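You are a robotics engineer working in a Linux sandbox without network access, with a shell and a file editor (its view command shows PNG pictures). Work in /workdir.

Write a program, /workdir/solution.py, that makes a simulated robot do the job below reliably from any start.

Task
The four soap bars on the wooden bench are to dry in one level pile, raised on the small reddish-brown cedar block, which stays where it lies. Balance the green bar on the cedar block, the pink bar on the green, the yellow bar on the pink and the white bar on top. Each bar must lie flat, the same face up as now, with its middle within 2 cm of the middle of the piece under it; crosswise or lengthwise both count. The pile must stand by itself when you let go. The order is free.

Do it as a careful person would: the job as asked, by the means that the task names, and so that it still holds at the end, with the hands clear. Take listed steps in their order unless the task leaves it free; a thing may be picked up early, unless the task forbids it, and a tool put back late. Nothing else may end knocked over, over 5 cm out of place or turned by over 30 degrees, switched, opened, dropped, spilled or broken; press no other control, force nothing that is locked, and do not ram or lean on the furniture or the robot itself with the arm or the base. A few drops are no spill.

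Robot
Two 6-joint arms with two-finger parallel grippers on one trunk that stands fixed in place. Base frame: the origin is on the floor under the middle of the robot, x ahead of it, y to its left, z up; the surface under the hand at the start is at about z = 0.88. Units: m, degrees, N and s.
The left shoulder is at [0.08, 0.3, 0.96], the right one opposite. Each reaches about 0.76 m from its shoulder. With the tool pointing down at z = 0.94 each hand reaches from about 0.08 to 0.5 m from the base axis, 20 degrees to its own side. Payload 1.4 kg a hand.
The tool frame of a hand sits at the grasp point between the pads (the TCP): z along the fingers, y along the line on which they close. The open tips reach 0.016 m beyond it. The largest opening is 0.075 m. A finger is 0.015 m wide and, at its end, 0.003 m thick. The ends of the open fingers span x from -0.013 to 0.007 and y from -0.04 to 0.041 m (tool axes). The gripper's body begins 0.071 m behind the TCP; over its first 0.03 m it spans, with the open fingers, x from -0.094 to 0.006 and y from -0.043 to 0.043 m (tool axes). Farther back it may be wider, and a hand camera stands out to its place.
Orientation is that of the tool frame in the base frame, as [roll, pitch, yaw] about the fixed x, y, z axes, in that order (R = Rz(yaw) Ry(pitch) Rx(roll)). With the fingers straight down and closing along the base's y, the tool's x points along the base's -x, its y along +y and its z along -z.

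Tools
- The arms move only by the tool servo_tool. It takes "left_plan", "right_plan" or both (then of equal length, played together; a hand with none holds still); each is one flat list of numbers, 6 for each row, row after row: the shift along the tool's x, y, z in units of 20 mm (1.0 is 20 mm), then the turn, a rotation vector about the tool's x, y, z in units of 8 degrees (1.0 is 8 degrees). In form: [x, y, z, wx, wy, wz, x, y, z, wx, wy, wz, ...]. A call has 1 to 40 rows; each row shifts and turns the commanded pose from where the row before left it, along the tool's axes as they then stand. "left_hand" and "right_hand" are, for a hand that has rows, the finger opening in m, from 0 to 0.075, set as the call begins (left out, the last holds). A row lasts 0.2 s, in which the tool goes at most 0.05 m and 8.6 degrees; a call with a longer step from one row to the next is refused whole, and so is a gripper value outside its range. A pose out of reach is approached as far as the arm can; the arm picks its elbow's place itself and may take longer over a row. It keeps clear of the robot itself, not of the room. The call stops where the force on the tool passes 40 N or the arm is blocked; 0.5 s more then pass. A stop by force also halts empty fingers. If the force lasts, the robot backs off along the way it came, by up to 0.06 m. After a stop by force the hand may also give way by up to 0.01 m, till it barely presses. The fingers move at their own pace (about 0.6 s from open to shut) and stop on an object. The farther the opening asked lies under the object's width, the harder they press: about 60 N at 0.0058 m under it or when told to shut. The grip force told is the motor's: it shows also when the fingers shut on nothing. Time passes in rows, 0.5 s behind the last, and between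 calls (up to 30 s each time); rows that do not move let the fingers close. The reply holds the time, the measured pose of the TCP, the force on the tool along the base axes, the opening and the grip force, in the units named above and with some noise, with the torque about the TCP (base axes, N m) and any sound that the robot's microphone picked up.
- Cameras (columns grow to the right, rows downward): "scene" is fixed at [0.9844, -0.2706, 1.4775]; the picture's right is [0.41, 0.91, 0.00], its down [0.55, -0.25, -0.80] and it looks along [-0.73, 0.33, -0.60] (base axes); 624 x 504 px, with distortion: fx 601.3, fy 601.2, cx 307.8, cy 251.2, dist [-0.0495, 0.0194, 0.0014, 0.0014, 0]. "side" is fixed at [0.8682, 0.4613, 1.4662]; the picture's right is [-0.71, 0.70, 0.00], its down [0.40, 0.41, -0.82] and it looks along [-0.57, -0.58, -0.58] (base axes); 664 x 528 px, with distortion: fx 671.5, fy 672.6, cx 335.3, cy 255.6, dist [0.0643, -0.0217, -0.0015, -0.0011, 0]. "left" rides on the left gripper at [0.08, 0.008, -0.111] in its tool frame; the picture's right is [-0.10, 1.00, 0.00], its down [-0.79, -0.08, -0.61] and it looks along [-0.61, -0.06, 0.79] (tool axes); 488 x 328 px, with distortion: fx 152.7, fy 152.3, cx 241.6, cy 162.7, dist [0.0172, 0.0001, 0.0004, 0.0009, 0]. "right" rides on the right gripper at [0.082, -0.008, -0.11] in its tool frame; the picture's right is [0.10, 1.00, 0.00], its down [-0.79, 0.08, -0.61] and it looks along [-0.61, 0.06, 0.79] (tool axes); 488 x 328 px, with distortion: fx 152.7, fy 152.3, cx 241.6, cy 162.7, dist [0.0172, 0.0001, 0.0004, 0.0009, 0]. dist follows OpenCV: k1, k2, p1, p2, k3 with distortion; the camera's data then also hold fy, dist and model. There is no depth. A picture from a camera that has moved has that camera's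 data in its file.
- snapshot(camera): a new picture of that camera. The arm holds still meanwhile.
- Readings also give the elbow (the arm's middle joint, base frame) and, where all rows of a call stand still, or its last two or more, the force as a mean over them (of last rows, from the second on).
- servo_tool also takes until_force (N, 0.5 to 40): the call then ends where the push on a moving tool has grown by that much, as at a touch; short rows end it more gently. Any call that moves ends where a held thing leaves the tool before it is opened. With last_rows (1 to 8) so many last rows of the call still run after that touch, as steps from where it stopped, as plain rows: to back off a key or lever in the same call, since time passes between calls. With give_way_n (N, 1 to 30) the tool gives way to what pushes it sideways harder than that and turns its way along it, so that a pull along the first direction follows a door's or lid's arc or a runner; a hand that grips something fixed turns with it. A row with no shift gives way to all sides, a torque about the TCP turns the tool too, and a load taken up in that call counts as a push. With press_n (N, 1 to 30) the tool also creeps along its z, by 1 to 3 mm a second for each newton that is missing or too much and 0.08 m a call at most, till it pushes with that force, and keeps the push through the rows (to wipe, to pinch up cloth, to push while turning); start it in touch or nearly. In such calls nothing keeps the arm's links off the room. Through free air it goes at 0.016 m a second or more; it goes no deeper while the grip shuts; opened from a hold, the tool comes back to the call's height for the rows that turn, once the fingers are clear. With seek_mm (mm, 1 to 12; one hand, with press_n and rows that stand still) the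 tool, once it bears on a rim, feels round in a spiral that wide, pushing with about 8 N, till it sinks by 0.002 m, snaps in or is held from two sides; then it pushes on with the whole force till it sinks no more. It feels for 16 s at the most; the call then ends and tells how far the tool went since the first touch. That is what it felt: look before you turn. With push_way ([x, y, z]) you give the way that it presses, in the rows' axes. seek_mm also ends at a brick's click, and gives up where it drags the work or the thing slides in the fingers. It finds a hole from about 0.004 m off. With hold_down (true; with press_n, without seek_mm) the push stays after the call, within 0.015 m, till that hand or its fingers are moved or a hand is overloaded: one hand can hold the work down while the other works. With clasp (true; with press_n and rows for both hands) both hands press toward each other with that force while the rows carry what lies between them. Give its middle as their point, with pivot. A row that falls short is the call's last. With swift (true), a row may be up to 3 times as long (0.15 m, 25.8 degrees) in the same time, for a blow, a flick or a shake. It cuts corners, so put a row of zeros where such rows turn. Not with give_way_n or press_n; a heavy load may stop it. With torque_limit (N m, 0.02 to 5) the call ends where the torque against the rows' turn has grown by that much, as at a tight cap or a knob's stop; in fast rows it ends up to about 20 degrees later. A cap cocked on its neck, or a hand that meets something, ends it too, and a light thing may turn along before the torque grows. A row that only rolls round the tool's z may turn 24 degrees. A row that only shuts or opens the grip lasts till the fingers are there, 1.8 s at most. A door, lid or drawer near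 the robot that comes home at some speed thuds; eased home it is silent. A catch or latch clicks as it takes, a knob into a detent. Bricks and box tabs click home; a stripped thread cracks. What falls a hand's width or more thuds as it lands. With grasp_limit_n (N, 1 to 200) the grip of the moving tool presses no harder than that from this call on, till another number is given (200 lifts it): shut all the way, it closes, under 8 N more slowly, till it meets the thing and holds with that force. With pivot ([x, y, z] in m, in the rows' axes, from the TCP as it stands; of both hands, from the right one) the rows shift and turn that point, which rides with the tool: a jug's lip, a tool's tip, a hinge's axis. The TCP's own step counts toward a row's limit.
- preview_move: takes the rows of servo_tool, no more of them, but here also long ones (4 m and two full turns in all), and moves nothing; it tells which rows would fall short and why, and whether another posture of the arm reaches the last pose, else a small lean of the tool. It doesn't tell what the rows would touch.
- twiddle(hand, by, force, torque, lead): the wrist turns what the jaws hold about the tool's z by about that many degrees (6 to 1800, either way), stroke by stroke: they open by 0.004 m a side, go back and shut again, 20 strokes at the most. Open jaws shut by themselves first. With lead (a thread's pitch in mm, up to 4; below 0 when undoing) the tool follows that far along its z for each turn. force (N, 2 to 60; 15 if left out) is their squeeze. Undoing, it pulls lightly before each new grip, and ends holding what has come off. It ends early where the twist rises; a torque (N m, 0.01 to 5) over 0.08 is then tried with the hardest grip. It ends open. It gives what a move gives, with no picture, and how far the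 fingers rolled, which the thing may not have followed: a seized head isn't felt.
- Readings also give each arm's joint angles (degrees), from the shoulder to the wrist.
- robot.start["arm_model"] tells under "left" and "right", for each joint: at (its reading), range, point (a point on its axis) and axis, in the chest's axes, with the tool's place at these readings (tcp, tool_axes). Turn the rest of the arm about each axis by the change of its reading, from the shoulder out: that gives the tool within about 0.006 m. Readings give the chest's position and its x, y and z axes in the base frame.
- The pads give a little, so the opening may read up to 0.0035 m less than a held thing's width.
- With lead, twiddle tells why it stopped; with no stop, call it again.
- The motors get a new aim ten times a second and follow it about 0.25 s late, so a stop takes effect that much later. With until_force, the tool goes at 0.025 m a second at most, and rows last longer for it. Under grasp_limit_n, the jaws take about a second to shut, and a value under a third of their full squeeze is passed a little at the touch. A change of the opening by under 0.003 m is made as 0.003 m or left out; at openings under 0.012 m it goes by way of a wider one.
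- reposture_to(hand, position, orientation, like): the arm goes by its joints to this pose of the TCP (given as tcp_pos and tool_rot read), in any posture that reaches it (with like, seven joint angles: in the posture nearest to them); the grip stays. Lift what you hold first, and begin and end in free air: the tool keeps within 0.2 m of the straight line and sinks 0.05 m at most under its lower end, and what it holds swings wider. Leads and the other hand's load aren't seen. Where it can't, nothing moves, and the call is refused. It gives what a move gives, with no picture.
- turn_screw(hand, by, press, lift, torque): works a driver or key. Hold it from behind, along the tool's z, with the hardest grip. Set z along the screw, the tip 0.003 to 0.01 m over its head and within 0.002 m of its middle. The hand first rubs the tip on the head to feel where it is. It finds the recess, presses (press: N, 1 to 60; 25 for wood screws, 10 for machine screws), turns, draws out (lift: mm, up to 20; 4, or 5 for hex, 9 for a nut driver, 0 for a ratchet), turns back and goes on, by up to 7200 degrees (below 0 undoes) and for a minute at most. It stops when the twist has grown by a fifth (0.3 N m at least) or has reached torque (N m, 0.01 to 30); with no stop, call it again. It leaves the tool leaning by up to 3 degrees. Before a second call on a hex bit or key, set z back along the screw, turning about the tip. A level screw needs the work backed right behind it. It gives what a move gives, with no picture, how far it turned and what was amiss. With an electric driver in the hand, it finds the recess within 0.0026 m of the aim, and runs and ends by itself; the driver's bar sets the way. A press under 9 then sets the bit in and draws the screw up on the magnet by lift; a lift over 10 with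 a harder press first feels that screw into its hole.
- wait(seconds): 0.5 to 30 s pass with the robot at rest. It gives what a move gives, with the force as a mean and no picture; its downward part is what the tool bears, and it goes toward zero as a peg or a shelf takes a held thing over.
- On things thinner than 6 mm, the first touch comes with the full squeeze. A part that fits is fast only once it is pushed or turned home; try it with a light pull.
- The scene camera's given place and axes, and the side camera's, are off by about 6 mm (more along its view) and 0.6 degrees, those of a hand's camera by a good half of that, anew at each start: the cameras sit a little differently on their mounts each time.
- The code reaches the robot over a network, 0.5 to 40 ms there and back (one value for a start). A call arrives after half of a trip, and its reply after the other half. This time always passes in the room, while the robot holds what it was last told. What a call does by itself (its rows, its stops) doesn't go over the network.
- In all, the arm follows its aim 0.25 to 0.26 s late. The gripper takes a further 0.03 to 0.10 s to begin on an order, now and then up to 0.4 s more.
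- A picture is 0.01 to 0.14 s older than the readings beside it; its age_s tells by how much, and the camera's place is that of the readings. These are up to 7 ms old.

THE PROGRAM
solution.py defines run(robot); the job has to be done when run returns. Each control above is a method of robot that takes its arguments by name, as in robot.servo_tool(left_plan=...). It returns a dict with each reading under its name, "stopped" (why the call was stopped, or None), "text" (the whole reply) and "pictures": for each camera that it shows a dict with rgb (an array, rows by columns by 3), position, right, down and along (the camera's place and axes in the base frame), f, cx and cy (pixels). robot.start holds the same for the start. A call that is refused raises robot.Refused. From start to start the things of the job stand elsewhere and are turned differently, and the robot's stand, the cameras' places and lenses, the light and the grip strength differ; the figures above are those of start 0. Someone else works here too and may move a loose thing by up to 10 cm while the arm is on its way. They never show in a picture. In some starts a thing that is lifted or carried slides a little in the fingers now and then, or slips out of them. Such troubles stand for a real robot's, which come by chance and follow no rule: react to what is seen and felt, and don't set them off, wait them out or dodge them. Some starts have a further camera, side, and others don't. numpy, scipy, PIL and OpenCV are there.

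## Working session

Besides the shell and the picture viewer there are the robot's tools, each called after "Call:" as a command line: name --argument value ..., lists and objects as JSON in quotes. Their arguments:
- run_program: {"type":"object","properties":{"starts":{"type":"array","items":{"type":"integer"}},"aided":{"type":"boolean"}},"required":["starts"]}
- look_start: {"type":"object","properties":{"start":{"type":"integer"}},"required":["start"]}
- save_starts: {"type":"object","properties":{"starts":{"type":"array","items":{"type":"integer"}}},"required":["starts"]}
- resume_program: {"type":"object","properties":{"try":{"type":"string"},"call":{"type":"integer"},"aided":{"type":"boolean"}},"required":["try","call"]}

Start 0 reads:
time: 0.0
left_tcp_pos: [0.3076, 0.3027, 0.8862]
left_tool_rot: [179.6, 0.5, 180.0]
left_wrist_force: [0.5, 0.2, -0.8]
left_ft_torque: [0.03, 0.01, -0.01]
left_width: 0.0749
left_grasp_force: 0.0
left_joint angles: [-0.3, 7.8, 0.0, 118.1, 53.7, 90.3, -0.4]
left_elbow: [0.1159, 0.3, 1.2221]
right_tcp_pos: [0.3078, -0.3004, 0.8843]
right_tool_rot: [179.7, 0.5, -179.9]
right_wrist_force: [-0.3, 0.1, 0.6]
right_ft_torque: [0.01, 0.04, -0.01]
right_width: 0.0749
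right_grasp_force: 0.1
right_joint angles: [-0.3, 8.0, 0.0, 118.2, 53.3, 89.7, -0.3]
right_elbow: [0.117, -0.2999, 1.221]
chest position: [0.0, 0.0001, 0.96]
chest axes: [[1.0, 0.0, 0.0], [0.0, 1.0, 0.0], [0.0, 0.0, 1.0]]
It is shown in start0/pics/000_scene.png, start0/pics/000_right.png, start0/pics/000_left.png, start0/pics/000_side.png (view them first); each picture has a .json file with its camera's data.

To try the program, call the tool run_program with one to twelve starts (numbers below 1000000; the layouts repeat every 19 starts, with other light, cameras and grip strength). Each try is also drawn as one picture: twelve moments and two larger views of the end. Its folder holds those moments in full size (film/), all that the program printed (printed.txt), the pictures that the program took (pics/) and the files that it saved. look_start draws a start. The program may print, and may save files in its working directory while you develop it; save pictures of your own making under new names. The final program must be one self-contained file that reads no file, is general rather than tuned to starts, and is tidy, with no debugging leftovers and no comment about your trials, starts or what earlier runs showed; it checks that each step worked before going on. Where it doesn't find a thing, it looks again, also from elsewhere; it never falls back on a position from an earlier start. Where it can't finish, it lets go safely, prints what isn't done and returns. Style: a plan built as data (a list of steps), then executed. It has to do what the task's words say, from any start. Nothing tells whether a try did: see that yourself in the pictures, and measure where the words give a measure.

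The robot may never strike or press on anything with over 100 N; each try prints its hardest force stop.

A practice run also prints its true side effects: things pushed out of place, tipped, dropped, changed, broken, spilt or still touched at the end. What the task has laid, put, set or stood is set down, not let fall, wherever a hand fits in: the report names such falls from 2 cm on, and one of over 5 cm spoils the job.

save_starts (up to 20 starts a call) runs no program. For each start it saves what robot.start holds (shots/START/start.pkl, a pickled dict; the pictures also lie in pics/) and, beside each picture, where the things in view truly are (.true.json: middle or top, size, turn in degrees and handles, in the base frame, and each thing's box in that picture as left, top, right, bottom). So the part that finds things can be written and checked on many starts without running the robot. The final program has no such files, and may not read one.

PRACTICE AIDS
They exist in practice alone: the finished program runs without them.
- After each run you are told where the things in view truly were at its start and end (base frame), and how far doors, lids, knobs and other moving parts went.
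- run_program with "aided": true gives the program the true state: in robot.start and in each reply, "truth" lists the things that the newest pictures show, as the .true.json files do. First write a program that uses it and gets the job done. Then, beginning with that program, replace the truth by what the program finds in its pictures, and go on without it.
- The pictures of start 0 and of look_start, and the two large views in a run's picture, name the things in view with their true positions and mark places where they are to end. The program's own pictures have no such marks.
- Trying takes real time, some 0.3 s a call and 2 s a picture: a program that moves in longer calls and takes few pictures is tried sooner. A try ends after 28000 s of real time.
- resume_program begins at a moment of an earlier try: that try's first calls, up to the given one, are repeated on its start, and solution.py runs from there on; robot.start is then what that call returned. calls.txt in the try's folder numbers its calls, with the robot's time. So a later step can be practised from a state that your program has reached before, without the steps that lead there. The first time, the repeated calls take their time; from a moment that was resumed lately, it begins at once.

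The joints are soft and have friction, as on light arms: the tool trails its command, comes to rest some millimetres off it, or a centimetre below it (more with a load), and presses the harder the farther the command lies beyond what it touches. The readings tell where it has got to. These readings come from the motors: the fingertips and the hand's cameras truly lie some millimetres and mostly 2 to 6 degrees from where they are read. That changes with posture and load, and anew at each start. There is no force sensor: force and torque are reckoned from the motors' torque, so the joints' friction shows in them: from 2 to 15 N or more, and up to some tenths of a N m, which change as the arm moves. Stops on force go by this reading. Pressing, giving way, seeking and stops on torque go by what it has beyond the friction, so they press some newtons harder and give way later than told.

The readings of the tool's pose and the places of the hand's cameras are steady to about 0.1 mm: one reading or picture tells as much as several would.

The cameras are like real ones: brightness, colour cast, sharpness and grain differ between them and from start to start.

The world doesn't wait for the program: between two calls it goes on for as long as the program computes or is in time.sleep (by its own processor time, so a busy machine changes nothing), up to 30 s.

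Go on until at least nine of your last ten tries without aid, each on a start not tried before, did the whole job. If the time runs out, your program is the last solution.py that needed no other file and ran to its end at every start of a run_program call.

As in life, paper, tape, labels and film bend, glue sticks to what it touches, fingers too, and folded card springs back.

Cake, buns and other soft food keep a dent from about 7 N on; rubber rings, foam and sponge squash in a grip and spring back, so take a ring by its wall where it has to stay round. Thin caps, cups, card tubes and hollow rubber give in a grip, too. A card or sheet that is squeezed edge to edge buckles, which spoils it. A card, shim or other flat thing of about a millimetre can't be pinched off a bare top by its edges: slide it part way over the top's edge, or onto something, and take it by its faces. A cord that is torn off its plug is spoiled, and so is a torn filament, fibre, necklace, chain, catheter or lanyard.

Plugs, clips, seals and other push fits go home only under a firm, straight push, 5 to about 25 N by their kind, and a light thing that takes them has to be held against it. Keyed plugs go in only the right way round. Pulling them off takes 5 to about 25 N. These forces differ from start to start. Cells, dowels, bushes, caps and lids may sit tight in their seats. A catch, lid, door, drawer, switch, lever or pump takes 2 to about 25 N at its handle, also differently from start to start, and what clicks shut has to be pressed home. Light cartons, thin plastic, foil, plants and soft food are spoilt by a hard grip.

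```bash
cd /workdir; ls -laR . | head -50; cat start0/pics/*.json; nproc; python3 -V; python3 -c "import cv2, scipy, numpy; print(cv2.__version__, scipy.__version__, numpy.__version__)"
```

```text
.:
total 16
drwxr-xr-x  4 agent agent 4096 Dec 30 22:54 .
drwxr-xr-x 22 root  root  4096 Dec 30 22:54 ..
drwxr-xr-x  2 agent agent 4096 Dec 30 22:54 pics
drwxr-xr-x  3 agent agent 4096 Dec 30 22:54 start0

./pics:
total 8
drwxr-xr-x 2 agent agent 4096 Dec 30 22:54 .
drwxr-xr-x 4 agent agent 4096 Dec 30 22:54 ..

./start0:
total 12
drwxr-xr-x 3 agent agent 4096 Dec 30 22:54 .
drwxr-xr-x 4 agent agent 4096 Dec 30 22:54 ..
drwxr-xr-x 2 agent agent 4096 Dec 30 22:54 pics

./start0/pics:
total 1572
drwxr-xr-x 2 agent agent   4096 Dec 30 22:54 .
drwxr-xr-x 3 agent agent   4096 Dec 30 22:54 ..
-rw-r--r-- 1 agent agent    271 Jan  1  1970 000_left.json
-rw-r--r-- 1 agent agent 262311 Jan  1  1970 000_left.png
-rw-r--r-- 1 agent agent    275 Jan  1  1970 000_right.json
-rw-r--r-- 1 agent agent 261570 Jan  1  1970 000_right.png
-rw-r--r-- 1 agent agent    275 Jan  1  1970 000_scene.json
-rw-r--r-- 1 agent agent 459327 Jan  1  1970 000_scene.png
-rw-r--r-- 1 agent agent    278 Jan  1  1970 000_side.json
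-rw-r--r-- 1 agent agent 592386 Jan  1  1970 000_side.png
{"position": [0.2264, 0.3105, 0.9953], "right": [0.098, 0.9951, 0.0064], "down": [0.782, -0.081, 0.618], "along": [0.6156, -0.0556, -0.7861], "f": 152.7, "cx": 241.6, "cy": 162.7, "fy": 152.3, "dist": [0.0172, 0.0001, 0.0004, 0.0009, 0], "model": "radial", "age_s": 0.03}{"position": [0.2248, -0.3102, 0.9919], "right": [-0.0988, 0.9951, 0.0037], "down": [0.7819, 0.0753, 0.6188], "along": [0.6155, 0.064, -0.7856], "f": 152.7, "cx": 241.6, "cy": 162.7, "fy": 152.3, "dist": [0.0172, 0.0001, 0.0004, 0.0009, 0], "model": "radial", "age_s": 0.031}{"position": [0.9844, -0.2706, 1.4775], "right": [0.4095, 0.9123, 0.0], "down": [0.5483, -0.2461, -0.7992], "along": [-0.7291, 0.3273, -0.601], "f": 601.3, "cx": 307.8, "cy": 251.2, "fy": 601.2, "dist": [-0.0495, 0.0194, 0.0014, 0.0014, 0], "model": "radial", "age_s": 0.029}{"position": [0.8682, 0.4613, 1.4662], "right": [-0.7114, 0.7028, 0.0], "down": [0.4045, 0.4094, -0.8178], "along": [-0.5748, -0.5817, -0.5755], "f": 671.5, "cx": 335.3, "cy": 255.6, "fy": 672.6, "dist": [0.0643, -0.0217, -0.0015, -0.0011, 0], "model": "radial", "age_s": 0.055}2
Python 3.13.15
4.12.0 1.16.1 2.3.5
```

View /workdir/start0/pics/000_scene.png

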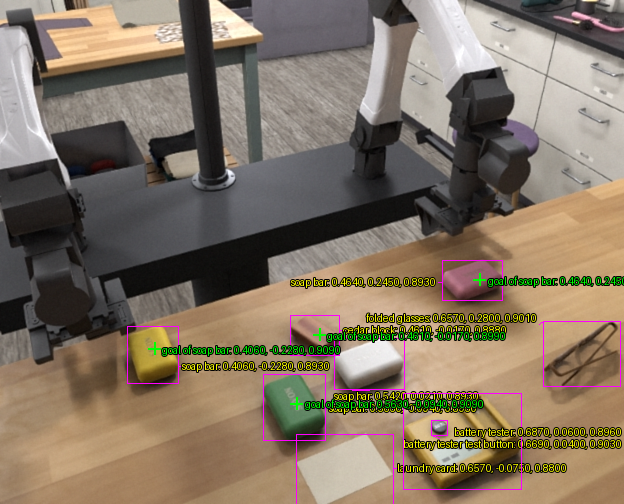

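View /workdir/start0/pics/000_side.png

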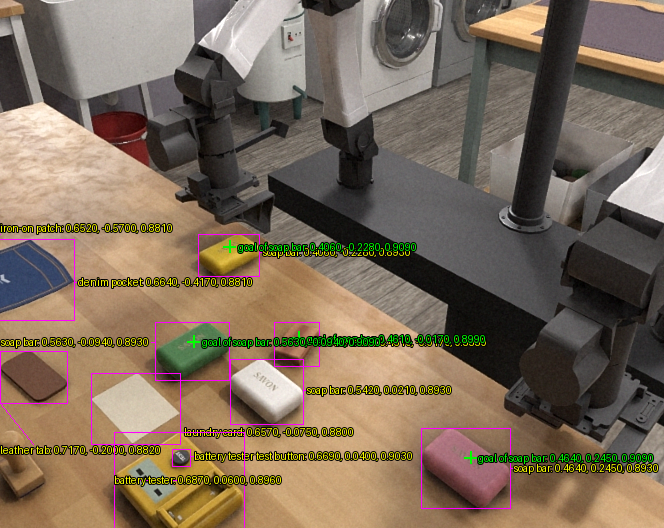

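View /workdir/start0/pics/000_left.png

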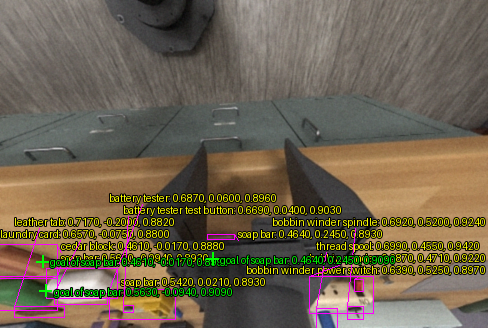

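View /workdir/start0/pics/000_right.png

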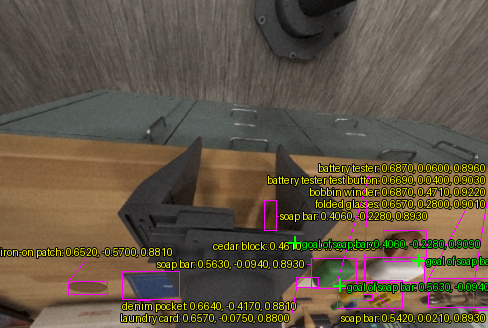

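Call:
save_starts --starts '[0,1,2,3,4,5,6,7,8,9,10,11,12,13,14,15,16,17,18]'

```text
shots/0: start.pkl, pics/000_scene.true.json, pics/000_right.true.json, pics/000_left.true.json, pics/000_side.true.json
shots/1: start.pkl, pics/000_scene.true.json, pics/000_right.true.json, pics/000_left.true.json, pics/000_side.true.json
shots/2: start.pkl, pics/000_scene.true.json, pics/000_right.true.json, pics/000_left.true.json, pics/000_side.true.json
shots/3: start.pkl, pics/000_scene.true.json, pics/000_right.true.json, pics/000_left.true.json, pics/000_side.true.json
shots/4: start.pkl, pics/000_scene.true.json, pics/000_right.true.json, pics/000_left.true.json, pics/000_side.true.json
shots/5: start.pkl, pics/000_scene.true.json, pics/000_right.true.json, pics/000_left.true.json, pics/000_side.true.json
shots/6: start.pkl, pics/000_scene.true.json, pics/000_right.true.json, pics/000_left.true.json, pics/000_side.true.json
shots/7: start.pkl, pics/000_scene.true.json, pics/000_right.true.json, pics/000_left.true.json, pics/000_side.true.json
shots/8: start.pkl, pics/000_scene.true.json, pics/000_right.true.json, pics/000_left.true.json, pics/000_side.true.json
shots/9: start.pkl, pics/000_scene.true.json, pics/000_right.true.json, pics/000_left.true.json, pics/000_side.true.json
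shots/10: start.pkl, pics/000_scene.true.json, pics/000_right.true.json, pics/000_left.true.json, pics/000_side.true.json
shots/11: start.pkl, pics/000_scene.true.json, pics/000_right.true.json, pics/000_left.true.json, pics/000_side.true.json
shots/12: start.pkl, pics/000_scene.true.json, pics/000_right.true.json, pics/000_left.true.json, pics/000_side.true.json
shots/13: start.pkl, pics/000_scene.true.json, pics/000_right.true.json, pics/000_left.true.json, pics/000_side.true.json
shots/14: start.pkl, pics/000_scene.true.json, pics/000_right.true.json, pics/000_left.true.json, pics/000_side.true.json
shots/15: start.pkl, pics/000_scene.true.json, pics/000_right.true.json, pics/000_left.true.json, pics/000_side.true.json
shots/16: start.pkl, pics/000_scene.true.json, pics/000_right.true.json, pics/000_left.true.json, pics/000_side.true.json
shots/17: start.pkl, pics/000_scene.true.json, pics/000_right.true.json, pics/000_left.true.json, pics/000_side.true.json
shots/18: start.pkl, pics/000_scene.true.json, pics/000_right.true.json, pics/000_left.true.json, pics/000_side.true.json
```

```bash
cd /workdir; ls shots/0 shots/0/pics; cat shots/0/pics/000_scene.true.json; echo; python3 -c "
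import pickle
d=pickle.load(open('shots/0/start.pkl','rb'))
for k,v in d.items():
    if k=='pictures':
        for c,p in v.items(): print(c,{a:(b.shape if hasattr(b,'shape') and b.ndim==3 else b) for a,b in p.items()})
    else: print(k,repr(v))
"
```

```text
shots/0:
pics
start.pkl

shots/0/pics:
000_left.json
000_left.png
000_left.true.json
000_right.json
000_right.png
000_right.true.json
000_scene.json
000_scene.png
000_scene.true.json
000_side.json
000_side.png
000_side.true.json
{"time_s": 0.0, "things": [{"name": "soap bar", "centre": [0.563, -0.094, 0.893], "size": [0.08, 0.052, 0.026], "yaw": -180.0, "tilt": 0, "foot_top_z": [0.88, 0.906], "box": [263, 374, 325, 440]}, {"name": "cedar block", "centre": [0.461, -0.017, 0.888], "size": [0.06, 0.036, 0.016], "yaw": 22.0, "tilt": 0, "foot_top_z": [0.88, 0.896], "box": [290, 315, 339, 355]}, {"name": "soap bar", "centre": [0.464, 0.245, 0.893], "size": [0.08, 0.052, 0.026], "yaw": 90.0, "tilt": 0, "foot_top_z": [0.88, 0.906], "box": [442, 260, 502, 300]}, {"name": "soap bar", "centre": [0.406, -0.228, 0.893], "size": [0.08, 0.052, 0.026], "yaw": -180.0, "tilt": 0, "foot_top_z": [0.88, 0.906], "box": [127, 326, 178, 383]}, {"name": "soap bar", "centre": [0.542, 0.021, 0.893], "size": [0.08, 0.052, 0.026], "yaw": 90.0, "tilt": 0, "foot_top_z": [0.88, 0.906], "box": [334, 338, 404, 389]}, {"name": "folded glasses", "centre": [0.657, 0.28, 0.901], "size": [0.138, 0.05, 0.041], "yaw": -80.0, "tilt": 0, "foot_top_z": [0.88, 0.921], "box": [543, 321, 620, 386]}, {"name": "denim pocket", "centre": [0.664, -0.417, 0.881], "corners": [[0.59, -0.488, 0.881], [0.737, -0.496, 0.881], [0.741, -0.349, 0.881], [0.594, -0.341, 0.883]], "top_z": 0.883, "own_corners": [[0.737, -0.496, 0.881], [0.741, -0.349, 0.881], [0.594, -0.341, 0.883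], [0.59, -0.488, 0.881]], "lies_open": 1.0}, {"name": "bobbin winder power switch", "centre": [0.639, 0.525, 0.897], "handles": [[0.635, 0.525, 0.894]], "moves": "turns", "axis": [0.0, 1.0, 0.0], "pivot": [0.651, 0.525, 0.902], "now": -0.0, "shut_open": [0.0, 50.0]}, {"name": "laundry card", "centre": [0.657, -0.075, 0.88], "size": [0.09, 0.06, 0.001], "yaw": -90.0, "tilt": 0, "foot_top_z": [0.88, 0.881], "box": [296, 434, 393, 507]}, {"name": "bobbin winder", "centre": [0.687, 0.471, 0.922], "size": [0.157, 0.072, 0.085], "yaw": -90.0, "tilt": 0, "foot_top_z": [0.88, 0.965]}, {"name": "leather tab", "centre": [0.717, -0.2, 0.882], "size": [0.09, 0.04, 0.005], "yaw": -85.0, "tilt": 0, "foot_top_z": [0.88, 0.885]}, {"name": "thread spool", "centre": [0.699, 0.455, 0.942], "size": [0.029, 0.025, 0.044], "yaw": 90.0, "tilt": 0, "foot_top_z": [0.92, 0.964]}, {"name": "iron-on patch", "centre": [0.652, -0.57, 0.881], "size": [0.064, 0.058, 0.001], "yaw": -82.0, "tilt": 0, "foot_top_z": [0.88, 0.881]}, {"name": "bobbin winder spindle", "centre": [0.692, 0.52, 0.924], "moves": "turns", "axis": [0.0, 0.0, 1.0], "pivot": [0.692, 0.52, 0.92], "now": -0.0, "shut_open": [0.0, 360.0]}, {"name": "battery tester test button", "centre": [0.669, 0.04, 0.903], "handles": [[0.669, 0.04, 0.906]], "moves": "slides", "axis": [0.0, 0.0, -1.0], "now": -0.0, "shut_open": [0.0, 0.003], "box": [431, 420, 447, 435]}, {"name": "battery tester", "centre": [0.687, 0.06, 0.896], "size": [0.11, 0.08, 0.032], "yaw": -90.0, "tilt": 0, "foot_top_z": [0.88, 0.912], "box": [403, 393, 521, 489]}]}
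stopped None
text 'time: 0.0\nleft_tcp_pos: [0.3076, 0.3027, 0.8862]\nleft_tool_rot: [179.6, 0.5, 180.0]\nleft_wrist_force: [0.5, 0.2, -0.8]\nleft_ft_torque: [0.03, 0.01, -0.01]\nleft_width: 0.0749\nleft_grasp_force: 0.0\nleft_joint angles: [-0.3, 7.8, 0.0, 118.1, 53.7, 90.3, -0.4]\nleft_elbow: [0.1159, 0.3, 1.2221]\nright_tcp_pos: [0.3078, -0.3004, 0.8843]\nright_tool_rot: [179.7, 0.5, -179.9]\nright_wrist_force: [-0.3, 0.1, 0.6]\nright_ft_torque: [0.01, 0.04, -0.01]\nright_width: 0.0749\nright_grasp_force: 0.1\nright_joint angles: [-0.3, 8.0, 0.0, 118.2, 53.3, 89.7, -0.3]\nright_elbow: [0.117, -0.2999, 1.221]\nchest position: [0.0, 0.0001, 0.96]\nchest axes: [[1.0, 0.0, 0.0], [0.0, 1.0, 0.0], [0.0, 0.0, 1.0]]'
time 0.0
left_tcp_pos [0.3076, 0.3027, 0.8862]
left_tool_rot [179.6, 0.5, 180.0]
left_wrist_force [0.5, 0.2, -0.8]
left_ft_torque [0.03, 0.01, -0.01]
left_width 0.0749
left_grasp_force 0.0
left_joint angles [-0.3, 7.8, 0.0, 118.1, 53.7, 90.3, -0.4]
left_elbow [0.1159, 0.3, 1.2221]
right_tcp_pos [0.3078, -0.3004, 0.8843]
right_tool_rot [179.7, 0.5, -179.9]
right_wrist_force [-0.3, 0.1, 0.6]
right_ft_torque [0.01, 0.04, -0.01]
right_width 0.0749
right_grasp_force 0.1
right_joint angles [-0.3, 8.0, 0.0, 118.2, 53.3, 89.7, -0.3]
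right_elbow [0.117, -0.2999, 1.221]
chest position [0.0, 0.0001, 0.96]
chest axes [[1.0, 0.0, 0.0], [0.0, 1.0, 0.0], [0.0, 0.0, 1.0]]
scene {'position': array([ 0.9844, -0.2706,  1.4775]), 'right': array([0.4095, 0.9123, 0.    ]), 'down': array([ 0.5483, -0.2461, -0.7992]), 'along': array([-0.7291,  0.3273, -0.601 ]), 'f': 601.3, 'cx': 307.8, 'cy': 251.2, 'fy': 601.2, 'dist': array([-0.0495,  0.0194,  0.0014,  0.0014,  0.    ]), 'model': 'radial', 'age_s': 0.029, 'rgb': (504, 624, 3)}
right {'position': array([ 0.2248, -0.3102,  0.9919]), 'right': array([-0.0988,  0.9951,  0.0037]), 'down': array([0.7819, 0.0753, 0.6188]), 'along': array([ 0.6155,  0.064 , -0.7856]), 'f': 152.7, 'cx': 241.6, 'cy': 162.7, 'fy': 152.3, 'dist': array([0.0172, 0.0001, 0.0004, 0.0009, 0.    ]), 'model': 'radial', 'age_s': 0.031, 'rgb': (328, 488, 3)}
left {'position': array([0.2264, 0.3105, 0.9953]), 'right': array([0.098 , 0.9951, 0.0064]), 'down': array([ 0.782, -0.081,  0.618]), 'along': array([ 0.6156, -0.0556, -0.7861]), 'f': 152.7, 'cx': 241.6, 'cy': 162.7, 'fy': 152.3, 'dist': array([0.0172, 0.0001, 0.0004, 0.0009, 0.    ]), 'model': 'radial', 'age_s': 0.03, 'rgb': (328, 488, 3)}
side {'position': array([0.8682, 0.4613, 1.4662]), 'right': array([-0.7114,  0.7028,  0.    ]), 'down': array([ 0.4045,  0.4094, -0.8178]), 'along': array([-0.5748, -0.5817, -0.5755]), 'f': 671.5, 'cx': 335.3, 'cy': 255.6, 'fy': 672.6, 'dist': array([ 0.0643, -0.0217, -0.0015, -0.0011,  0.    ]), 'model': 'radial', 'age_s': 0.055, 'rgb': (528, 664, 3)}
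arm_model {'left': {'at': [-0.31, 7.75, 0.0, 118.07, 53.69, 90.35, -0.35], 'range': [[-148.0, 173.0], [-88.0, 118.0], [0.0, 0.0], [2.0, 175.0], [-88.0, 88.0], [2.0, 178.0], [-118.0, 118.0]], 'point': [[0.06, 0.3, -0.0409], [0.08, 0.3001, 0.0], [0.08, 0.3001, 0.0], [0.1156, 0.3003, 0.2616], [0.3494, 0.3015, 0.1668], [0.3895, 0.3018, 0.0932], [0.3503, 0.3018, 0.0575]], 'axis': [[0.0, 0.0, -1.0], [-0.0054, 1.0, 0.0], [0.0, 0.0, 0.0], [-0.0054, 1.0, 0.0], [-0.0054, 1.0, 0.0], [1.0, 0.0054, 0.0085], [-0.0085, -0.0061, 0.9999]], 'slides': [False, False, False, False, False, False, False], 'tcp': [0.3074, 0.3026, -0.0738], 'tool_axes': [[-1.0, 0.0007, -0.0084], [0.0007, 1.0, 0.0061], [0.0085, 0.0061, -0.9999]]}, 'right': {'at': [-0.25, 7.97, 0.0, 118.24, 53.31, 89.7, -0.32], 'range': [[-148.0, 173.0], [-88.0, 118.0], [0.0, 0.0], [2.0, 175.0], [-88.0, 88.0], [2.0, 178.0], [-118.0, 118.0]], 'point': [[0.06, -0.3, -0.0409], [0.08, -0.3001, 0.0], [0.08, -0.3001, 0.0], [0.1166, -0.3002, 0.2614], [0.3497, -0.3013, 0.1651], [0.3898, -0.3015, 0.0914], [0.3506, -0.3011, 0.0558]], 'axis': [[0.0, 0.0, 1.0], [0.0044, 1.0, 0.0], [0.0, 0.0, 0.0], [0.0044, 1.0, 0.0], [0.0044, 1.0, 0.0], [-1.0, 0.0044, -0.0083], [0.0083, 0.0051, -1.0]], 'slides': [False, False, False, False, False, False, False], 'tcp': [0.3077, -0.3005, -0.0756], 'tool_axes': [[-1.0, -0.0011, -0.0083], [-0.0012, 1.0, 0.0051], [0.0083, 0.0051, -1.0]]}}
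```

```bash
cd /workdir; cat > ov.py <<'E'
import pickle,json,numpy as np,cv2,os
ims=[]
for s in range(19):
    d=pickle.load(open(f'shots/{s}/start.pkl','rb'))
    t=json.load(open(f'shots/{s}/pics/000_scene.true.json'))['things']
    print(s,list(d['pictures']),d['left_tcp_pos'],d['right_tcp_pos'], d['pictures']['scene']['position'],d['pictures']['scene']['rgb'].shape,d['pictures']['scene']['f'], d['chest position'])
    for o in t:
        if o['name'] in('soap bar','cedar block'): print('    ',o['name'],o['centre'],o['size'],o['yaw'],o['foot_top_z'],o.get('box'))
    print('      others:',[(o['name'],o['centre'][:2]) for o in t if o['name'] not in('soap bar','cedar block') and 'size' in o])
    ims.append(cv2.resize(d['pictures']['scene']['rgb'],(624,504)))
ims.append(ims[0]*0)
for k in range(0,20,6):
    g=(ims[k:k+6]+[ims[0]*0]*6)[:6]
    cv2.imwrite(f'ov{k}.png',np.vstack([np.hstack(g[:3]),np.hstack(g[3:])])[:,:,::-1])
E
python3 ov.py
```

```text
0 ['scene', 'right', 'left', 'side'] [0.3076, 0.3027, 0.8862] [0.3078, -0.3004, 0.8843] [ 0.9844 -0.2706  1.4775] (504, 624, 3) 601.3 [0.0, 0.0001, 0.96]
     soap bar [0.563, -0.094, 0.893] [0.08, 0.052, 0.026] -180.0 [0.88, 0.906] [263, 374, 325, 440]
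     cedar block [0.461, -0.017, 0.888] [0.06, 0.036, 0.016] 22.0 [0.88, 0.896] [290, 315, 339, 355]
     soap bar [0.464, 0.245, 0.893] [0.08, 0.052, 0.026] 90.0 [0.88, 0.906] [442, 260, 502, 300]
     soap bar [0.406, -0.228, 0.893] [0.08, 0.052, 0.026] -180.0 [0.88, 0.906] [127, 326, 178, 383]
     soap bar [0.542, 0.021, 0.893] [0.08, 0.052, 0.026] 90.0 [0.88, 0.906] [334, 338, 404, 389]
      others: [('folded glasses', [0.657, 0.28]), ('laundry card', [0.657, -0.075]), ('bobbin winder', [0.687, 0.471]), ('leather tab', [0.717, -0.2]), ('thread spool', [0.699, 0.455]), ('iron-on patch', [0.652, -0.57]), ('battery tester', [0.687, 0.06])]
1 ['scene', 'right', 'left', 'side'] [0.3053, 0.2985, 0.8839] [0.3056, -0.3004, 0.8842] [0.7663 0.2997 1.662 ] (504, 624, 3) 581.6 [0.0001, 0.0, 0.9601]
     soap bar [0.528, -0.224, 0.893] [0.08, 0.052, 0.026] -180.0 [0.88, 0.906] [117, 252, 173, 303]
     cedar block [0.584, 0.098, 0.888] [0.06, 0.036, 0.016] 3.0 [0.88, 0.896] [256, 405, 303, 458]
     soap bar [0.511, 0.084, 0.893] [0.08, 0.052, 0.026] 90.0 [0.88, 0.906] [274, 353, 337, 413]
     soap bar [0.55, -0.069, 0.893] [0.08, 0.052, 0.026] -180.0 [0.88, 0.906] [176, 313, 236, 371]
     soap bar [0.391, 0.17, 0.893] [0.08, 0.052, 0.026] 90.0 [0.88, 0.906] [373, 327, 436, 384]
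      others: [('folded glasses', [0.657, 0.28]), ('laundry card', [0.657, -0.075]), ('leather tab', [0.717, -0.2]), ('bobbin winder', [0.687, 0.471]), ('thread spool', [0.699, 0.455]), ('iron-on patch', [0.652, -0.57])]
2 ['scene', 'right', 'left', 'side'] [0.3068, 0.3025, 0.885] [0.306, -0.2981, 0.8842] [ 0.6973 -0.4841  1.6099] (504, 624, 3) 518.4 [-0.0002, 0.0001, 0.96]
     soap bar [0.531, -0.251, 0.893] [0.08, 0.052, 0.026] -180.0 [0.88, 0.906] [268, 384, 331, 442]
     cedar block [0.491, -0.081, 0.888] [0.06, 0.036, 0.016] -180.0 [0.88, 0.896] [318, 297, 360, 333]
     soap bar [0.558, 0.075, 0.893] [0.08, 0.052, 0.026] 90.0 [0.88, 0.906] [396, 245, 442, 291]
     soap bar [0.475, -0.161, 0.893] [0.08, 0.052, 0.026] -180.0 [0.88, 0.906] [274, 320, 332, 371]
     soap bar [0.395, 0.024, 0.893] [0.08, 0.052, 0.026] 90.0 [0.88, 0.906] [301, 225, 346, 268]
      others: [('folded glasses', [0.657, 0.23]), ('rechargeable battery', [0.687, 0.354]), ('rechargeable battery', [0.687, 0.37]), ('laundry card', [0.657, -0.125]), ('bobbin winder', [0.687, 0.421]), ('thread spool', [0.699, 0.405]), ('leather tab', [0.717, -0.25]), ('spare bobbin', [0.657, 0.55])]
3 ['scene', 'right', 'left', 'side'] [0.3021, 0.3024, 0.8849] [0.307, -0.3027, 0.8844] [ 0.7467 -0.5758  1.4699] (504, 624, 3) 569.5 [-0.0, 0.0001, 0.9601]
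     soap bar [0.56, -0.172, 0.893] [0.08, 0.052, 0.026] -180.0 [0.88, 0.906] [311, 383, 383, 442]
     cedar block [0.501, 0.052, 0.888] [0.06, 0.036, 0.016] 178.0 [0.88, 0.896] [361, 281, 405, 313]
     soap bar [0.557, 0.192, 0.893] [0.08, 0.052, 0.026] 90.0 [0.88, 0.906] [427, 240, 471, 280]
     soap bar [0.534, -0.074, 0.893] [0.08, 0.052, 0.026] -180.0 [0.88, 0.906] [333, 329, 397, 380]
     soap bar [0.44, 0.198, 0.893] [0.08, 0.052, 0.026] 90.0 [0.88, 0.906] [366, 219, 409, 255]
      others: [('folded glasses', [0.657, 0.28]), ('rechargeable battery', [0.687, 0.404]), ('rechargeable battery', [0.687, 0.42]), ('laundry card', [0.657, -0.075]), ('leather tab', [0.717, -0.2]), ('bobbin winder', [0.687, 0.471]), ('thread spool', [0.699, 0.455]), ('iron-on patch', [0.652, -0.57])]
4 ['scene', 'right', 'left', 'side'] [0.3066, 0.2989, 0.8854] [0.307, -0.3001, 0.8844] [0.7451 0.4195 1.6016] (504, 624, 3) 612.8 [-0.0001, -0.0001, 0.9599]
     soap bar [0.582, -0.171, 0.893] [0.08, 0.052, 0.026] -180.0 [0.88, 0.906] [102, 297, 164, 348]
     cedar block [0.557, -0.001, 0.888] [0.06, 0.036, 0.016] -61.0 [0.88, 0.896] [186, 371, 237, 410]
     soap bar [0.431, 0.165, 0.893] [0.08, 0.052, 0.026] 90.0 [0.88, 0.906] [332, 387, 398, 453]
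     soap bar [0.422, -0.169, 0.893] [0.08, 0.052, 0.026] -180.0 [0.88, 0.906] [195, 249, 251, 294]
     soap bar [0.366, 0.099, 0.893] [0.08, 0.052, 0.026] 90.0 [0.88, 0.906] [335, 332, 396, 389]
      others: [('folded glasses', [0.657, 0.28]), ('rechargeable battery', [0.687, 0.404]), ('rechargeable battery', [0.687, 0.42]), ('laundry card', [0.657, -0.075]), ('leather tab', [0.717, -0.2]), ('bobbin winder', [0.687, 0.471]), ('thread spool', [0.699, 0.455]), ('iron-on patch', [0.652, -0.57])]
5 ['scene', 'right', 'left', 'side'] [0.3064, 0.2995, 0.8853] [0.3078, -0.3022, 0.8847] [ 0.9595 -0.1992  1.5429] (504, 624, 3) 619.5 [0.0, -0.0, 0.96]
     soap bar [0.42, -0.145, 0.893] [0.08, 0.052, 0.026] -180.0 [0.88, 0.906] [153, 344, 205, 403]
     cedar block [0.527, -0.023, 0.888] [0.06, 0.036, 0.016] -62.0 [0.88, 0.896] [270, 383, 319, 432]
     soap bar [0.481, 0.3, 0.893] [0.08, 0.052, 0.026] 90.0 [0.88, 0.906] [454, 288, 515, 331]
     soap bar [0.466, 0.065, 0.893] [0.08, 0.052, 0.026] -180.0 [0.88, 0.906] [310, 323, 365, 379]
     soap bar [0.495, 0.193, 0.893] [0.08, 0.052, 0.026] 90.0 [0.88, 0.906] [396, 315, 460, 361]
      others: [('folded glasses', [0.657, 0.33]), ('iron-on patch', [0.652, -0.52]), ('rechargeable battery', [0.687, 0.454]), ('rechargeable battery', [0.687, 0.47]), ('battery tester', [0.687, 0.11]), ('leather tab', [0.717, -0.15]), ('laundry card', [0.657, -0.025]), ('thread spool', [0.699, 0.505])]
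6 ['scene', 'right', 'left', 'side'] [0.3073, 0.3029, 0.8849] [0.3064, -0.3002, 0.8844] [ 0.877 -0.099  1.658] (504, 624, 3) 610.4 [-0.0, 0.0001, 0.9599]
     soap bar [0.53, -0.237, 0.893] [0.08, 0.052, 0.026] -180.0 [0.88, 0.906] [158, 384, 199, 448]
     cedar block [0.506, -0.085, 0.888] [0.06, 0.036, 0.016] -174.0 [0.88, 0.896] [273, 364, 308, 412]
     soap bar [0.562, 0.11, 0.893] [0.08, 0.052, 0.026] 90.0 [0.88, 0.906] [407, 384, 473, 430]
     soap bar [0.402, -0.096, 0.893] [0.08, 0.052, 0.026] -180.0 [0.88, 0.906] [256, 296, 295, 350]
     soap bar [0.467, 0.157, 0.893] [0.08, 0.052, 0.026] 90.0 [0.88, 0.906] [424, 321, 486, 362]
      others: [('folded glasses', [0.657, 0.28]), ('rechargeable battery', [0.687, 0.404]), ('rechargeable battery', [0.687, 0.42]), ('laundry card', [0.657, -0.075]), ('bobbin winder', [0.687, 0.471]), ('leather tab', [0.717, -0.2]), ('thread spool', [0.699, 0.455]), ('iron-on patch', [0.652, -0.57])]
7 ['scene', 'right', 'left', 'side'] [0.3066, 0.3002, 0.885] [0.3069, -0.3002, 0.8843] [0.6956 0.6031 1.5087] (504, 624, 3) 538.5 [-0.0, 0.0, 0.9599]
     soap bar [0.626, -0.142, 0.893] [0.08, 0.052, 0.026] -180.0 [0.88, 0.906] [170, 246, 218, 279]
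     cedar block [0.446, -0.057, 0.888] [0.06, 0.036, 0.016] -156.0 [0.88, 0.896] [286, 256, 324, 286]
     soap bar [0.496, 0.248, 0.893] [0.08, 0.052, 0.026] 90.0 [0.88, 0.906] [324, 387, 380, 450]
     soap bar [0.46, -0.235, 0.893] [0.08, 0.052, 0.026] -180.0 [0.88, 0.906] [245, 201, 289, 230]
     soap bar [0.591, 0.098, 0.893] [0.08, 0.052, 0.026] 90.0 [0.88, 0.906] [228, 330, 274, 382]
      others: [('folded glasses', [0.707, 0.28]), ('rechargeable battery', [0.737, 0.404]), ('rechargeable battery', [0.737, 0.42])]
8 ['scene', 'right', 'left', 'side'] [0.3056, 0.3008, 0.8843] [0.3068, -0.3003, 0.8845] [0.9008 0.3967 1.5564] (504, 624, 3) 569.7 [-0.0002, 0.0, 0.96]
     soap bar [0.583, -0.192, 0.893] [0.08, 0.052, 0.026] -180.0 [0.88, 0.906] [151, 278, 207, 322]
     cedar block [0.522, 0.071, 0.888] [0.06, 0.036, 0.016] -80.0 [0.88, 0.896] [302, 351, 349, 390]
     soap bar [0.62, 0.141, 0.893] [0.08, 0.052, 0.026] 90.0 [0.88, 0.906] [281, 412, 349, 478]
     soap bar [0.452, -0.236, 0.893] [0.08, 0.052, 0.026] -180.0 [0.88, 0.906] [199, 230, 248, 268]
     soap bar [0.474, -0.087, 0.893] [0.08, 0.052, 0.026] 90.0 [0.88, 0.906] [246, 274, 300, 319]
      others: [('folded glasses', [0.707, 0.23]), ('rechargeable battery', [0.737, 0.354]), ('laundry card', [0.707, -0.125]), ('rechargeable battery', [0.737, 0.37])]
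9 ['scene', 'right', 'left', 'side'] [0.302, 0.2983, 0.8893] [0.3066, -0.2999, 0.8845] [ 0.7978 -0.4326  1.5374] (504, 624, 3) 600.7 [0.0002, -0.0001, 0.9599]
     soap bar [0.556, -0.054, 0.893] [0.08, 0.052, 0.026] -180.0 [0.88, 0.906] [340, 374, 410, 436]
     cedar block [0.553, 0.024, 0.888] [0.06, 0.036, 0.016] -101.0 [0.88, 0.896] [384, 349, 434, 391]
     soap bar [0.542, 0.236, 0.893] [0.08, 0.052, 0.026] 90.0 [0.88, 0.906] [458, 261, 511, 308]
     soap bar [0.355, -0.128, 0.893] [0.08, 0.052, 0.026] -180.0 [0.88, 0.906] [196, 325, 258, 380]
     soap bar [0.396, 0.06, 0.893] [0.08, 0.052, 0.026] 90.0 [0.88, 0.906] [311, 273, 367, 321]
      others: [('folded glasses', [0.657, 0.28]), ('rechargeable battery', [0.687, 0.404]), ('rechargeable battery', [0.687, 0.42]), ('laundry card', [0.657, -0.075]), ('leather tab', [0.717, -0.2]), ('bobbin winder', [0.687, 0.471]), ('thread spool', [0.699, 0.455]), ('iron-on patch', [0.652, -0.57])]
10 ['scene', 'right', 'left', 'side'] [0.3083, 0.2971, 0.8868] [0.3068, -0.2998, 0.8844] [0.184  0.4423 1.6665] (504, 624, 3) 498.5 [0.0001, -0.0001, 0.96]
     soap bar [0.535, -0.12, 0.893] [0.08, 0.052, 0.026] -180.0 [0.88, 0.906] [275, 182, 318, 215]
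     cedar block [0.547, -0.041, 0.888] [0.06, 0.036, 0.016] -26.0 [0.88, 0.896] [256, 208, 286, 240]
     soap bar [0.568, 0.228, 0.893] [0.08, 0.052, 0.026] 90.0 [0.88, 0.906] [151, 300, 201, 350]
     soap bar [0.435, -0.063, 0.893] [0.08, 0.052, 0.026] -180.0 [0.88, 0.906] [303, 219, 349, 256]
     soap bar [0.494, 0.049, 0.893] [0.08, 0.052, 0.026] 90.0 [0.88, 0.906] [246, 245, 290, 289]
      others: [('folded glasses', [0.657, 0.28]), ('rechargeable battery', [0.687, 0.404]), ('rechargeable battery', [0.687, 0.42]), ('laundry card', [0.657, -0.075]), ('leather tab', [0.717, -0.2]), ('bobbin winder', [0.687, 0.471]), ('thread spool', [0.699, 0.455]), ('iron-on patch', [0.652, -0.57])]
11 ['scene', 'right', 'left', 'side'] [0.3072, 0.3005, 0.8854] [0.3083, -0.2985, 0.8849] [ 0.8539 -0.4663  1.521 ] (504, 624, 3) 521.3 [-0.0001, -0.0001, 0.96]
     soap bar [0.621, -0.178, 0.893] [0.08, 0.052, 0.026] -180.0 [0.88, 0.906] [322, 384, 387, 449]
     cedar block [0.589, 0.019, 0.888] [0.06, 0.036, 0.016] 135.0 [0.88, 0.896] [414, 309, 442, 345]
     soap bar [0.51, 0.169, 0.893] [0.08, 0.052, 0.026] 90.0 [0.88, 0.906] [421, 236, 470, 274]
     soap bar [0.416, -0.192, 0.893] [0.08, 0.052, 0.026] -180.0 [0.88, 0.906] [223, 307, 278, 357]
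     soap bar [0.462, 0.072, 0.893] [0.08, 0.052, 0.026] 90.0 [0.88, 0.906] [364, 246, 414, 287]
      others: [('folded glasses', [0.707, 0.28]), ('rechargeable battery', [0.737, 0.404]), ('rechargeable battery', [0.737, 0.42])]
12 ['scene', 'right', 'left', 'side'] [0.3064, 0.3, 0.8848] [0.3074, -0.2999, 0.8847] [0.8375 0.8431 1.6658] (504, 624, 3) 636.7 [-0.0002, -0.0, 0.9599]
     soap bar [0.494, -0.209, 0.893] [0.08, 0.052, 0.026] -180.0 [0.88, 0.906] [186, 237, 228, 265]
     cedar block [0.568, -0.007, 0.888] [0.06, 0.036, 0.016] 124.0 [0.88, 0.896] [191, 308, 228, 334]
     soap bar [0.591, 0.116, 0.893] [0.08, 0.052, 0.026] 90.0 [0.88, 0.906] [202, 344, 246, 388]
     soap bar [0.401, -0.007, 0.893] [0.08, 0.052, 0.026] -180.0 [0.88, 0.906] [268, 276, 314, 307]
     soap bar [0.472, 0.147, 0.893] [0.08, 0.052, 0.026] 90.0 [0.88, 0.906] [273, 332, 318, 375]
      others: [('folded glasses', [0.657, 0.28]), ('rechargeable battery', [0.687, 0.404]), ('rechargeable battery', [0.687, 0.42]), ('laundry card', [0.657, -0.075]), ('leather tab', [0.717, -0.2]), ('bobbin winder', [0.687, 0.471]), ('thread spool', [0.699, 0.455]), ('iron-on patch', [0.652, -0.57])]
13 ['scene', 'right', 'left', 'side'] [0.3023, 0.298, 0.8901] [0.3057, -0.3015, 0.8843] [ 0.518  -0.4929  1.6584] (504, 624, 3) 499.3 [0.0001, -0.0001, 0.96]
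     soap bar [0.49, -0.266, 0.893] [0.08, 0.052, 0.026] -180.0 [0.88, 0.906] [303, 398, 359, 443]
     cedar block [0.454, 0.042, 0.888] [0.06, 0.036, 0.016] 31.0 [0.88, 0.896] [324, 240, 361, 266]
     soap bar [0.598, 0.145, 0.893] [0.08, 0.052, 0.026] 90.0 [0.88, 0.906] [410, 202, 439, 241]
     soap bar [0.471, -0.074, 0.893] [0.08, 0.052, 0.026] -180.0 [0.88, 0.906] [316, 289, 365, 326]
     soap bar [0.428, 0.175, 0.893] [0.08, 0.052, 0.026] 90.0 [0.88, 0.906] [325, 178, 356, 215]
      others: [('folded glasses', [0.657, 0.28]), ('rechargeable battery', [0.687, 0.404]), ('rechargeable battery', [0.687, 0.42]), ('laundry card', [0.657, -0.075]), ('leather tab', [0.717, -0.2]), ('bobbin winder', [0.687, 0.471]), ('thread spool', [0.699, 0.455]), ('iron-on patch', [0.652, -0.57])]
14 ['scene', 'right', 'left', 'side'] [0.3065, 0.2979, 0.8853] [0.3075, -0.2999, 0.8845] [0.8681 0.2228 1.6659] (504, 624, 3) 636.7 [-0.0, 0.0001, 0.9602]
     soap bar [0.6, -0.16, 0.893] [0.08, 0.052, 0.026] -180.0 [0.88, 0.906] [114, 361, 178, 425]
     cedar block [0.554, -0.03, 0.888] [0.06, 0.036, 0.016] 168.0 [0.88, 0.896] [223, 384, 273, 435]
     soap bar [0.474, 0.151, 0.893] [0.08, 0.052, 0.026] 90.0 [0.88, 0.906] [364, 389, 434, 448]
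     soap bar [0.479, -0.211, 0.893] [0.08, 0.052, 0.026] -180.0 [0.88, 0.906] [140, 286, 197, 341]
     soap bar [0.444, 0.019, 0.893] [0.08, 0.052, 0.026] 90.0 [0.88, 0.906] [287, 332, 351, 386]
      others: [('folded glasses', [0.657, 0.28]), ('rechargeable battery', [0.687, 0.404]), ('rechargeable battery', [0.687, 0.42]), ('laundry card', [0.657, -0.075]), ('leather tab', [0.717, -0.2]), ('bobbin winder', [0.687, 0.471]), ('thread spool', [0.699, 0.455]), ('iron-on patch', [0.652, -0.57])]
15 ['scene', 'right', 'left', 'side'] [0.308, 0.301, 0.8851] [0.3064, -0.2998, 0.8843] [ 0.7935 -0.5575  1.4797] (504, 624, 3) 615.0 [-0.0, 0.0001, 0.9601]
     soap bar [0.528, -0.165, 0.893] [0.08, 0.052, 0.026] -180.0 [0.88, 0.906] [277, 387, 352, 450]
     cedar block [0.586, 0.095, 0.888] [0.06, 0.036, 0.016] 63.0 [0.88, 0.896] [428, 303, 477, 337]
     soap bar [0.471, 0.071, 0.893] [0.08, 0.052, 0.026] 90.0 [0.88, 0.906] [348, 272, 401, 319]
     soap bar [0.517, -0.086, 0.893] [0.08, 0.052, 0.026] -180.0 [0.88, 0.906] [309, 346, 377, 402]
     soap bar [0.47, 0.197, 0.893] [0.08, 0.052, 0.026] 90.0 [0.88, 0.906] [389, 234, 438, 274]
      others: [('folded glasses', [0.657, 0.28]), ('rechargeable battery', [0.687, 0.404]), ('rechargeable battery', [0.687, 0.42]), ('laundry card', [0.657, -0.075]), ('bobbin winder', [0.687, 0.471]), ('leather tab', [0.717, -0.2]), ('thread spool', [0.699, 0.455]), ('iron-on patch', [0.652, -0.57])]
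16 ['scene', 'right', 'left', 'side'] [0.3027, 0.3002, 0.8905] [0.3046, -0.3022, 0.8841] [0.8156 0.2875 1.6328] (504, 624, 3) 556.1 [0.0, -0.0001, 0.9599]
     soap bar [0.564, -0.097, 0.893] [0.08, 0.052, 0.026] -180.0 [0.88, 0.906] [140, 349, 197, 406]
     cedar block [0.602, 0.029, 0.888] [0.06, 0.036, 0.016] -85.0 [0.88, 0.896] [200, 419, 250, 461]
     soap bar [0.512, 0.088, 0.893] [0.08, 0.052, 0.026] 90.0 [0.88, 0.906] [263, 377, 325, 431]
     soap bar [0.371, -0.175, 0.893] [0.08, 0.052, 0.026] -180.0 [0.88, 0.906] [178, 248, 226, 293]
     soap bar [0.401, 0.245, 0.893] [0.08, 0.052, 0.026] 90.0 [0.88, 0.906] [394, 364, 456, 416]
      others: [('folded glasses', [0.657, 0.28]), ('rechargeable battery', [0.687, 0.404]), ('rechargeable battery', [0.687, 0.42]), ('laundry card', [0.657, -0.075]), ('leather tab', [0.717, -0.2]), ('bobbin winder', [0.687, 0.471]), ('thread spool', [0.699, 0.455]), ('iron-on patch', [0.652, -0.57])]
17 ['scene', 'right', 'left', 'side'] [0.3059, 0.3026, 0.8843] [0.3065, -0.3, 0.8841] [ 0.1192 -0.5173  1.593 ] (504, 624, 3) 466.4 [-0.0001, -0.0, 0.96]
     soap bar [0.581, -0.217, 0.893] [0.08, 0.052, 0.026] -180.0 [0.88, 0.906] [397, 298, 445, 333]
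     cedar block [0.473, 0.137, 0.888] [0.06, 0.036, 0.016] -56.0 [0.88, 0.896] [257, 219, 288, 240]
     soap bar [0.518, 0.262, 0.893] [0.08, 0.052, 0.026] 90.0 [0.88, 0.906] [246, 176, 279, 205]
     soap bar [0.416, -0.075, 0.893] [0.08, 0.052, 0.026] -180.0 [0.88, 0.906] [280, 286, 328, 313]
     soap bar [0.595, 0.219, 0.893] [0.08, 0.052, 0.026] 90.0 [0.88, 0.906] [283, 175, 316, 204]
      others: [('folded glasses', [0.707, 0.33])]
18 ['scene', 'right', 'left', 'side'] [0.307, 0.3012, 0.8849] [0.3073, -0.2999, 0.8844] [0.9465 0.2614 1.5079] (504, 624, 3) 599.2 [-0.0, 0.0001, 0.9599]
     soap bar [0.5, -0.137, 0.893] [0.08, 0.052, 0.026] -180.0 [0.88, 0.906] [114, 315, 174, 369]
     cedar block [0.471, 0.035, 0.888] [0.06, 0.036, 0.016] 54.0 [0.88, 0.896] [246, 340, 290, 385]
     soap bar [0.572, 0.09, 0.893] [0.08, 0.052, 0.026] 90.0 [0.88, 0.906] [240, 404, 315, 462]
     soap bar [0.359, -0.064, 0.893] [0.08, 0.052, 0.026] -180.0 [0.88, 0.906] [211, 265, 261, 313]
     soap bar [0.382, 0.276, 0.893] [0.08, 0.052, 0.026] 90.0 [0.88, 0.906] [428, 340, 492, 382]
      others: [('folded glasses', [0.657, 0.33]), ('iron-on patch', [0.652, -0.52]), ('rechargeable battery', [0.687, 0.454]), ('rechargeable battery', [0.687, 0.47]), ('battery tester', [0.687, 0.11]), ('leather tab', [0.717, -0.15]), ('thread spool', [0.699, 0.505]), ('bobbin winder', [0.687, 0.521])]
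```

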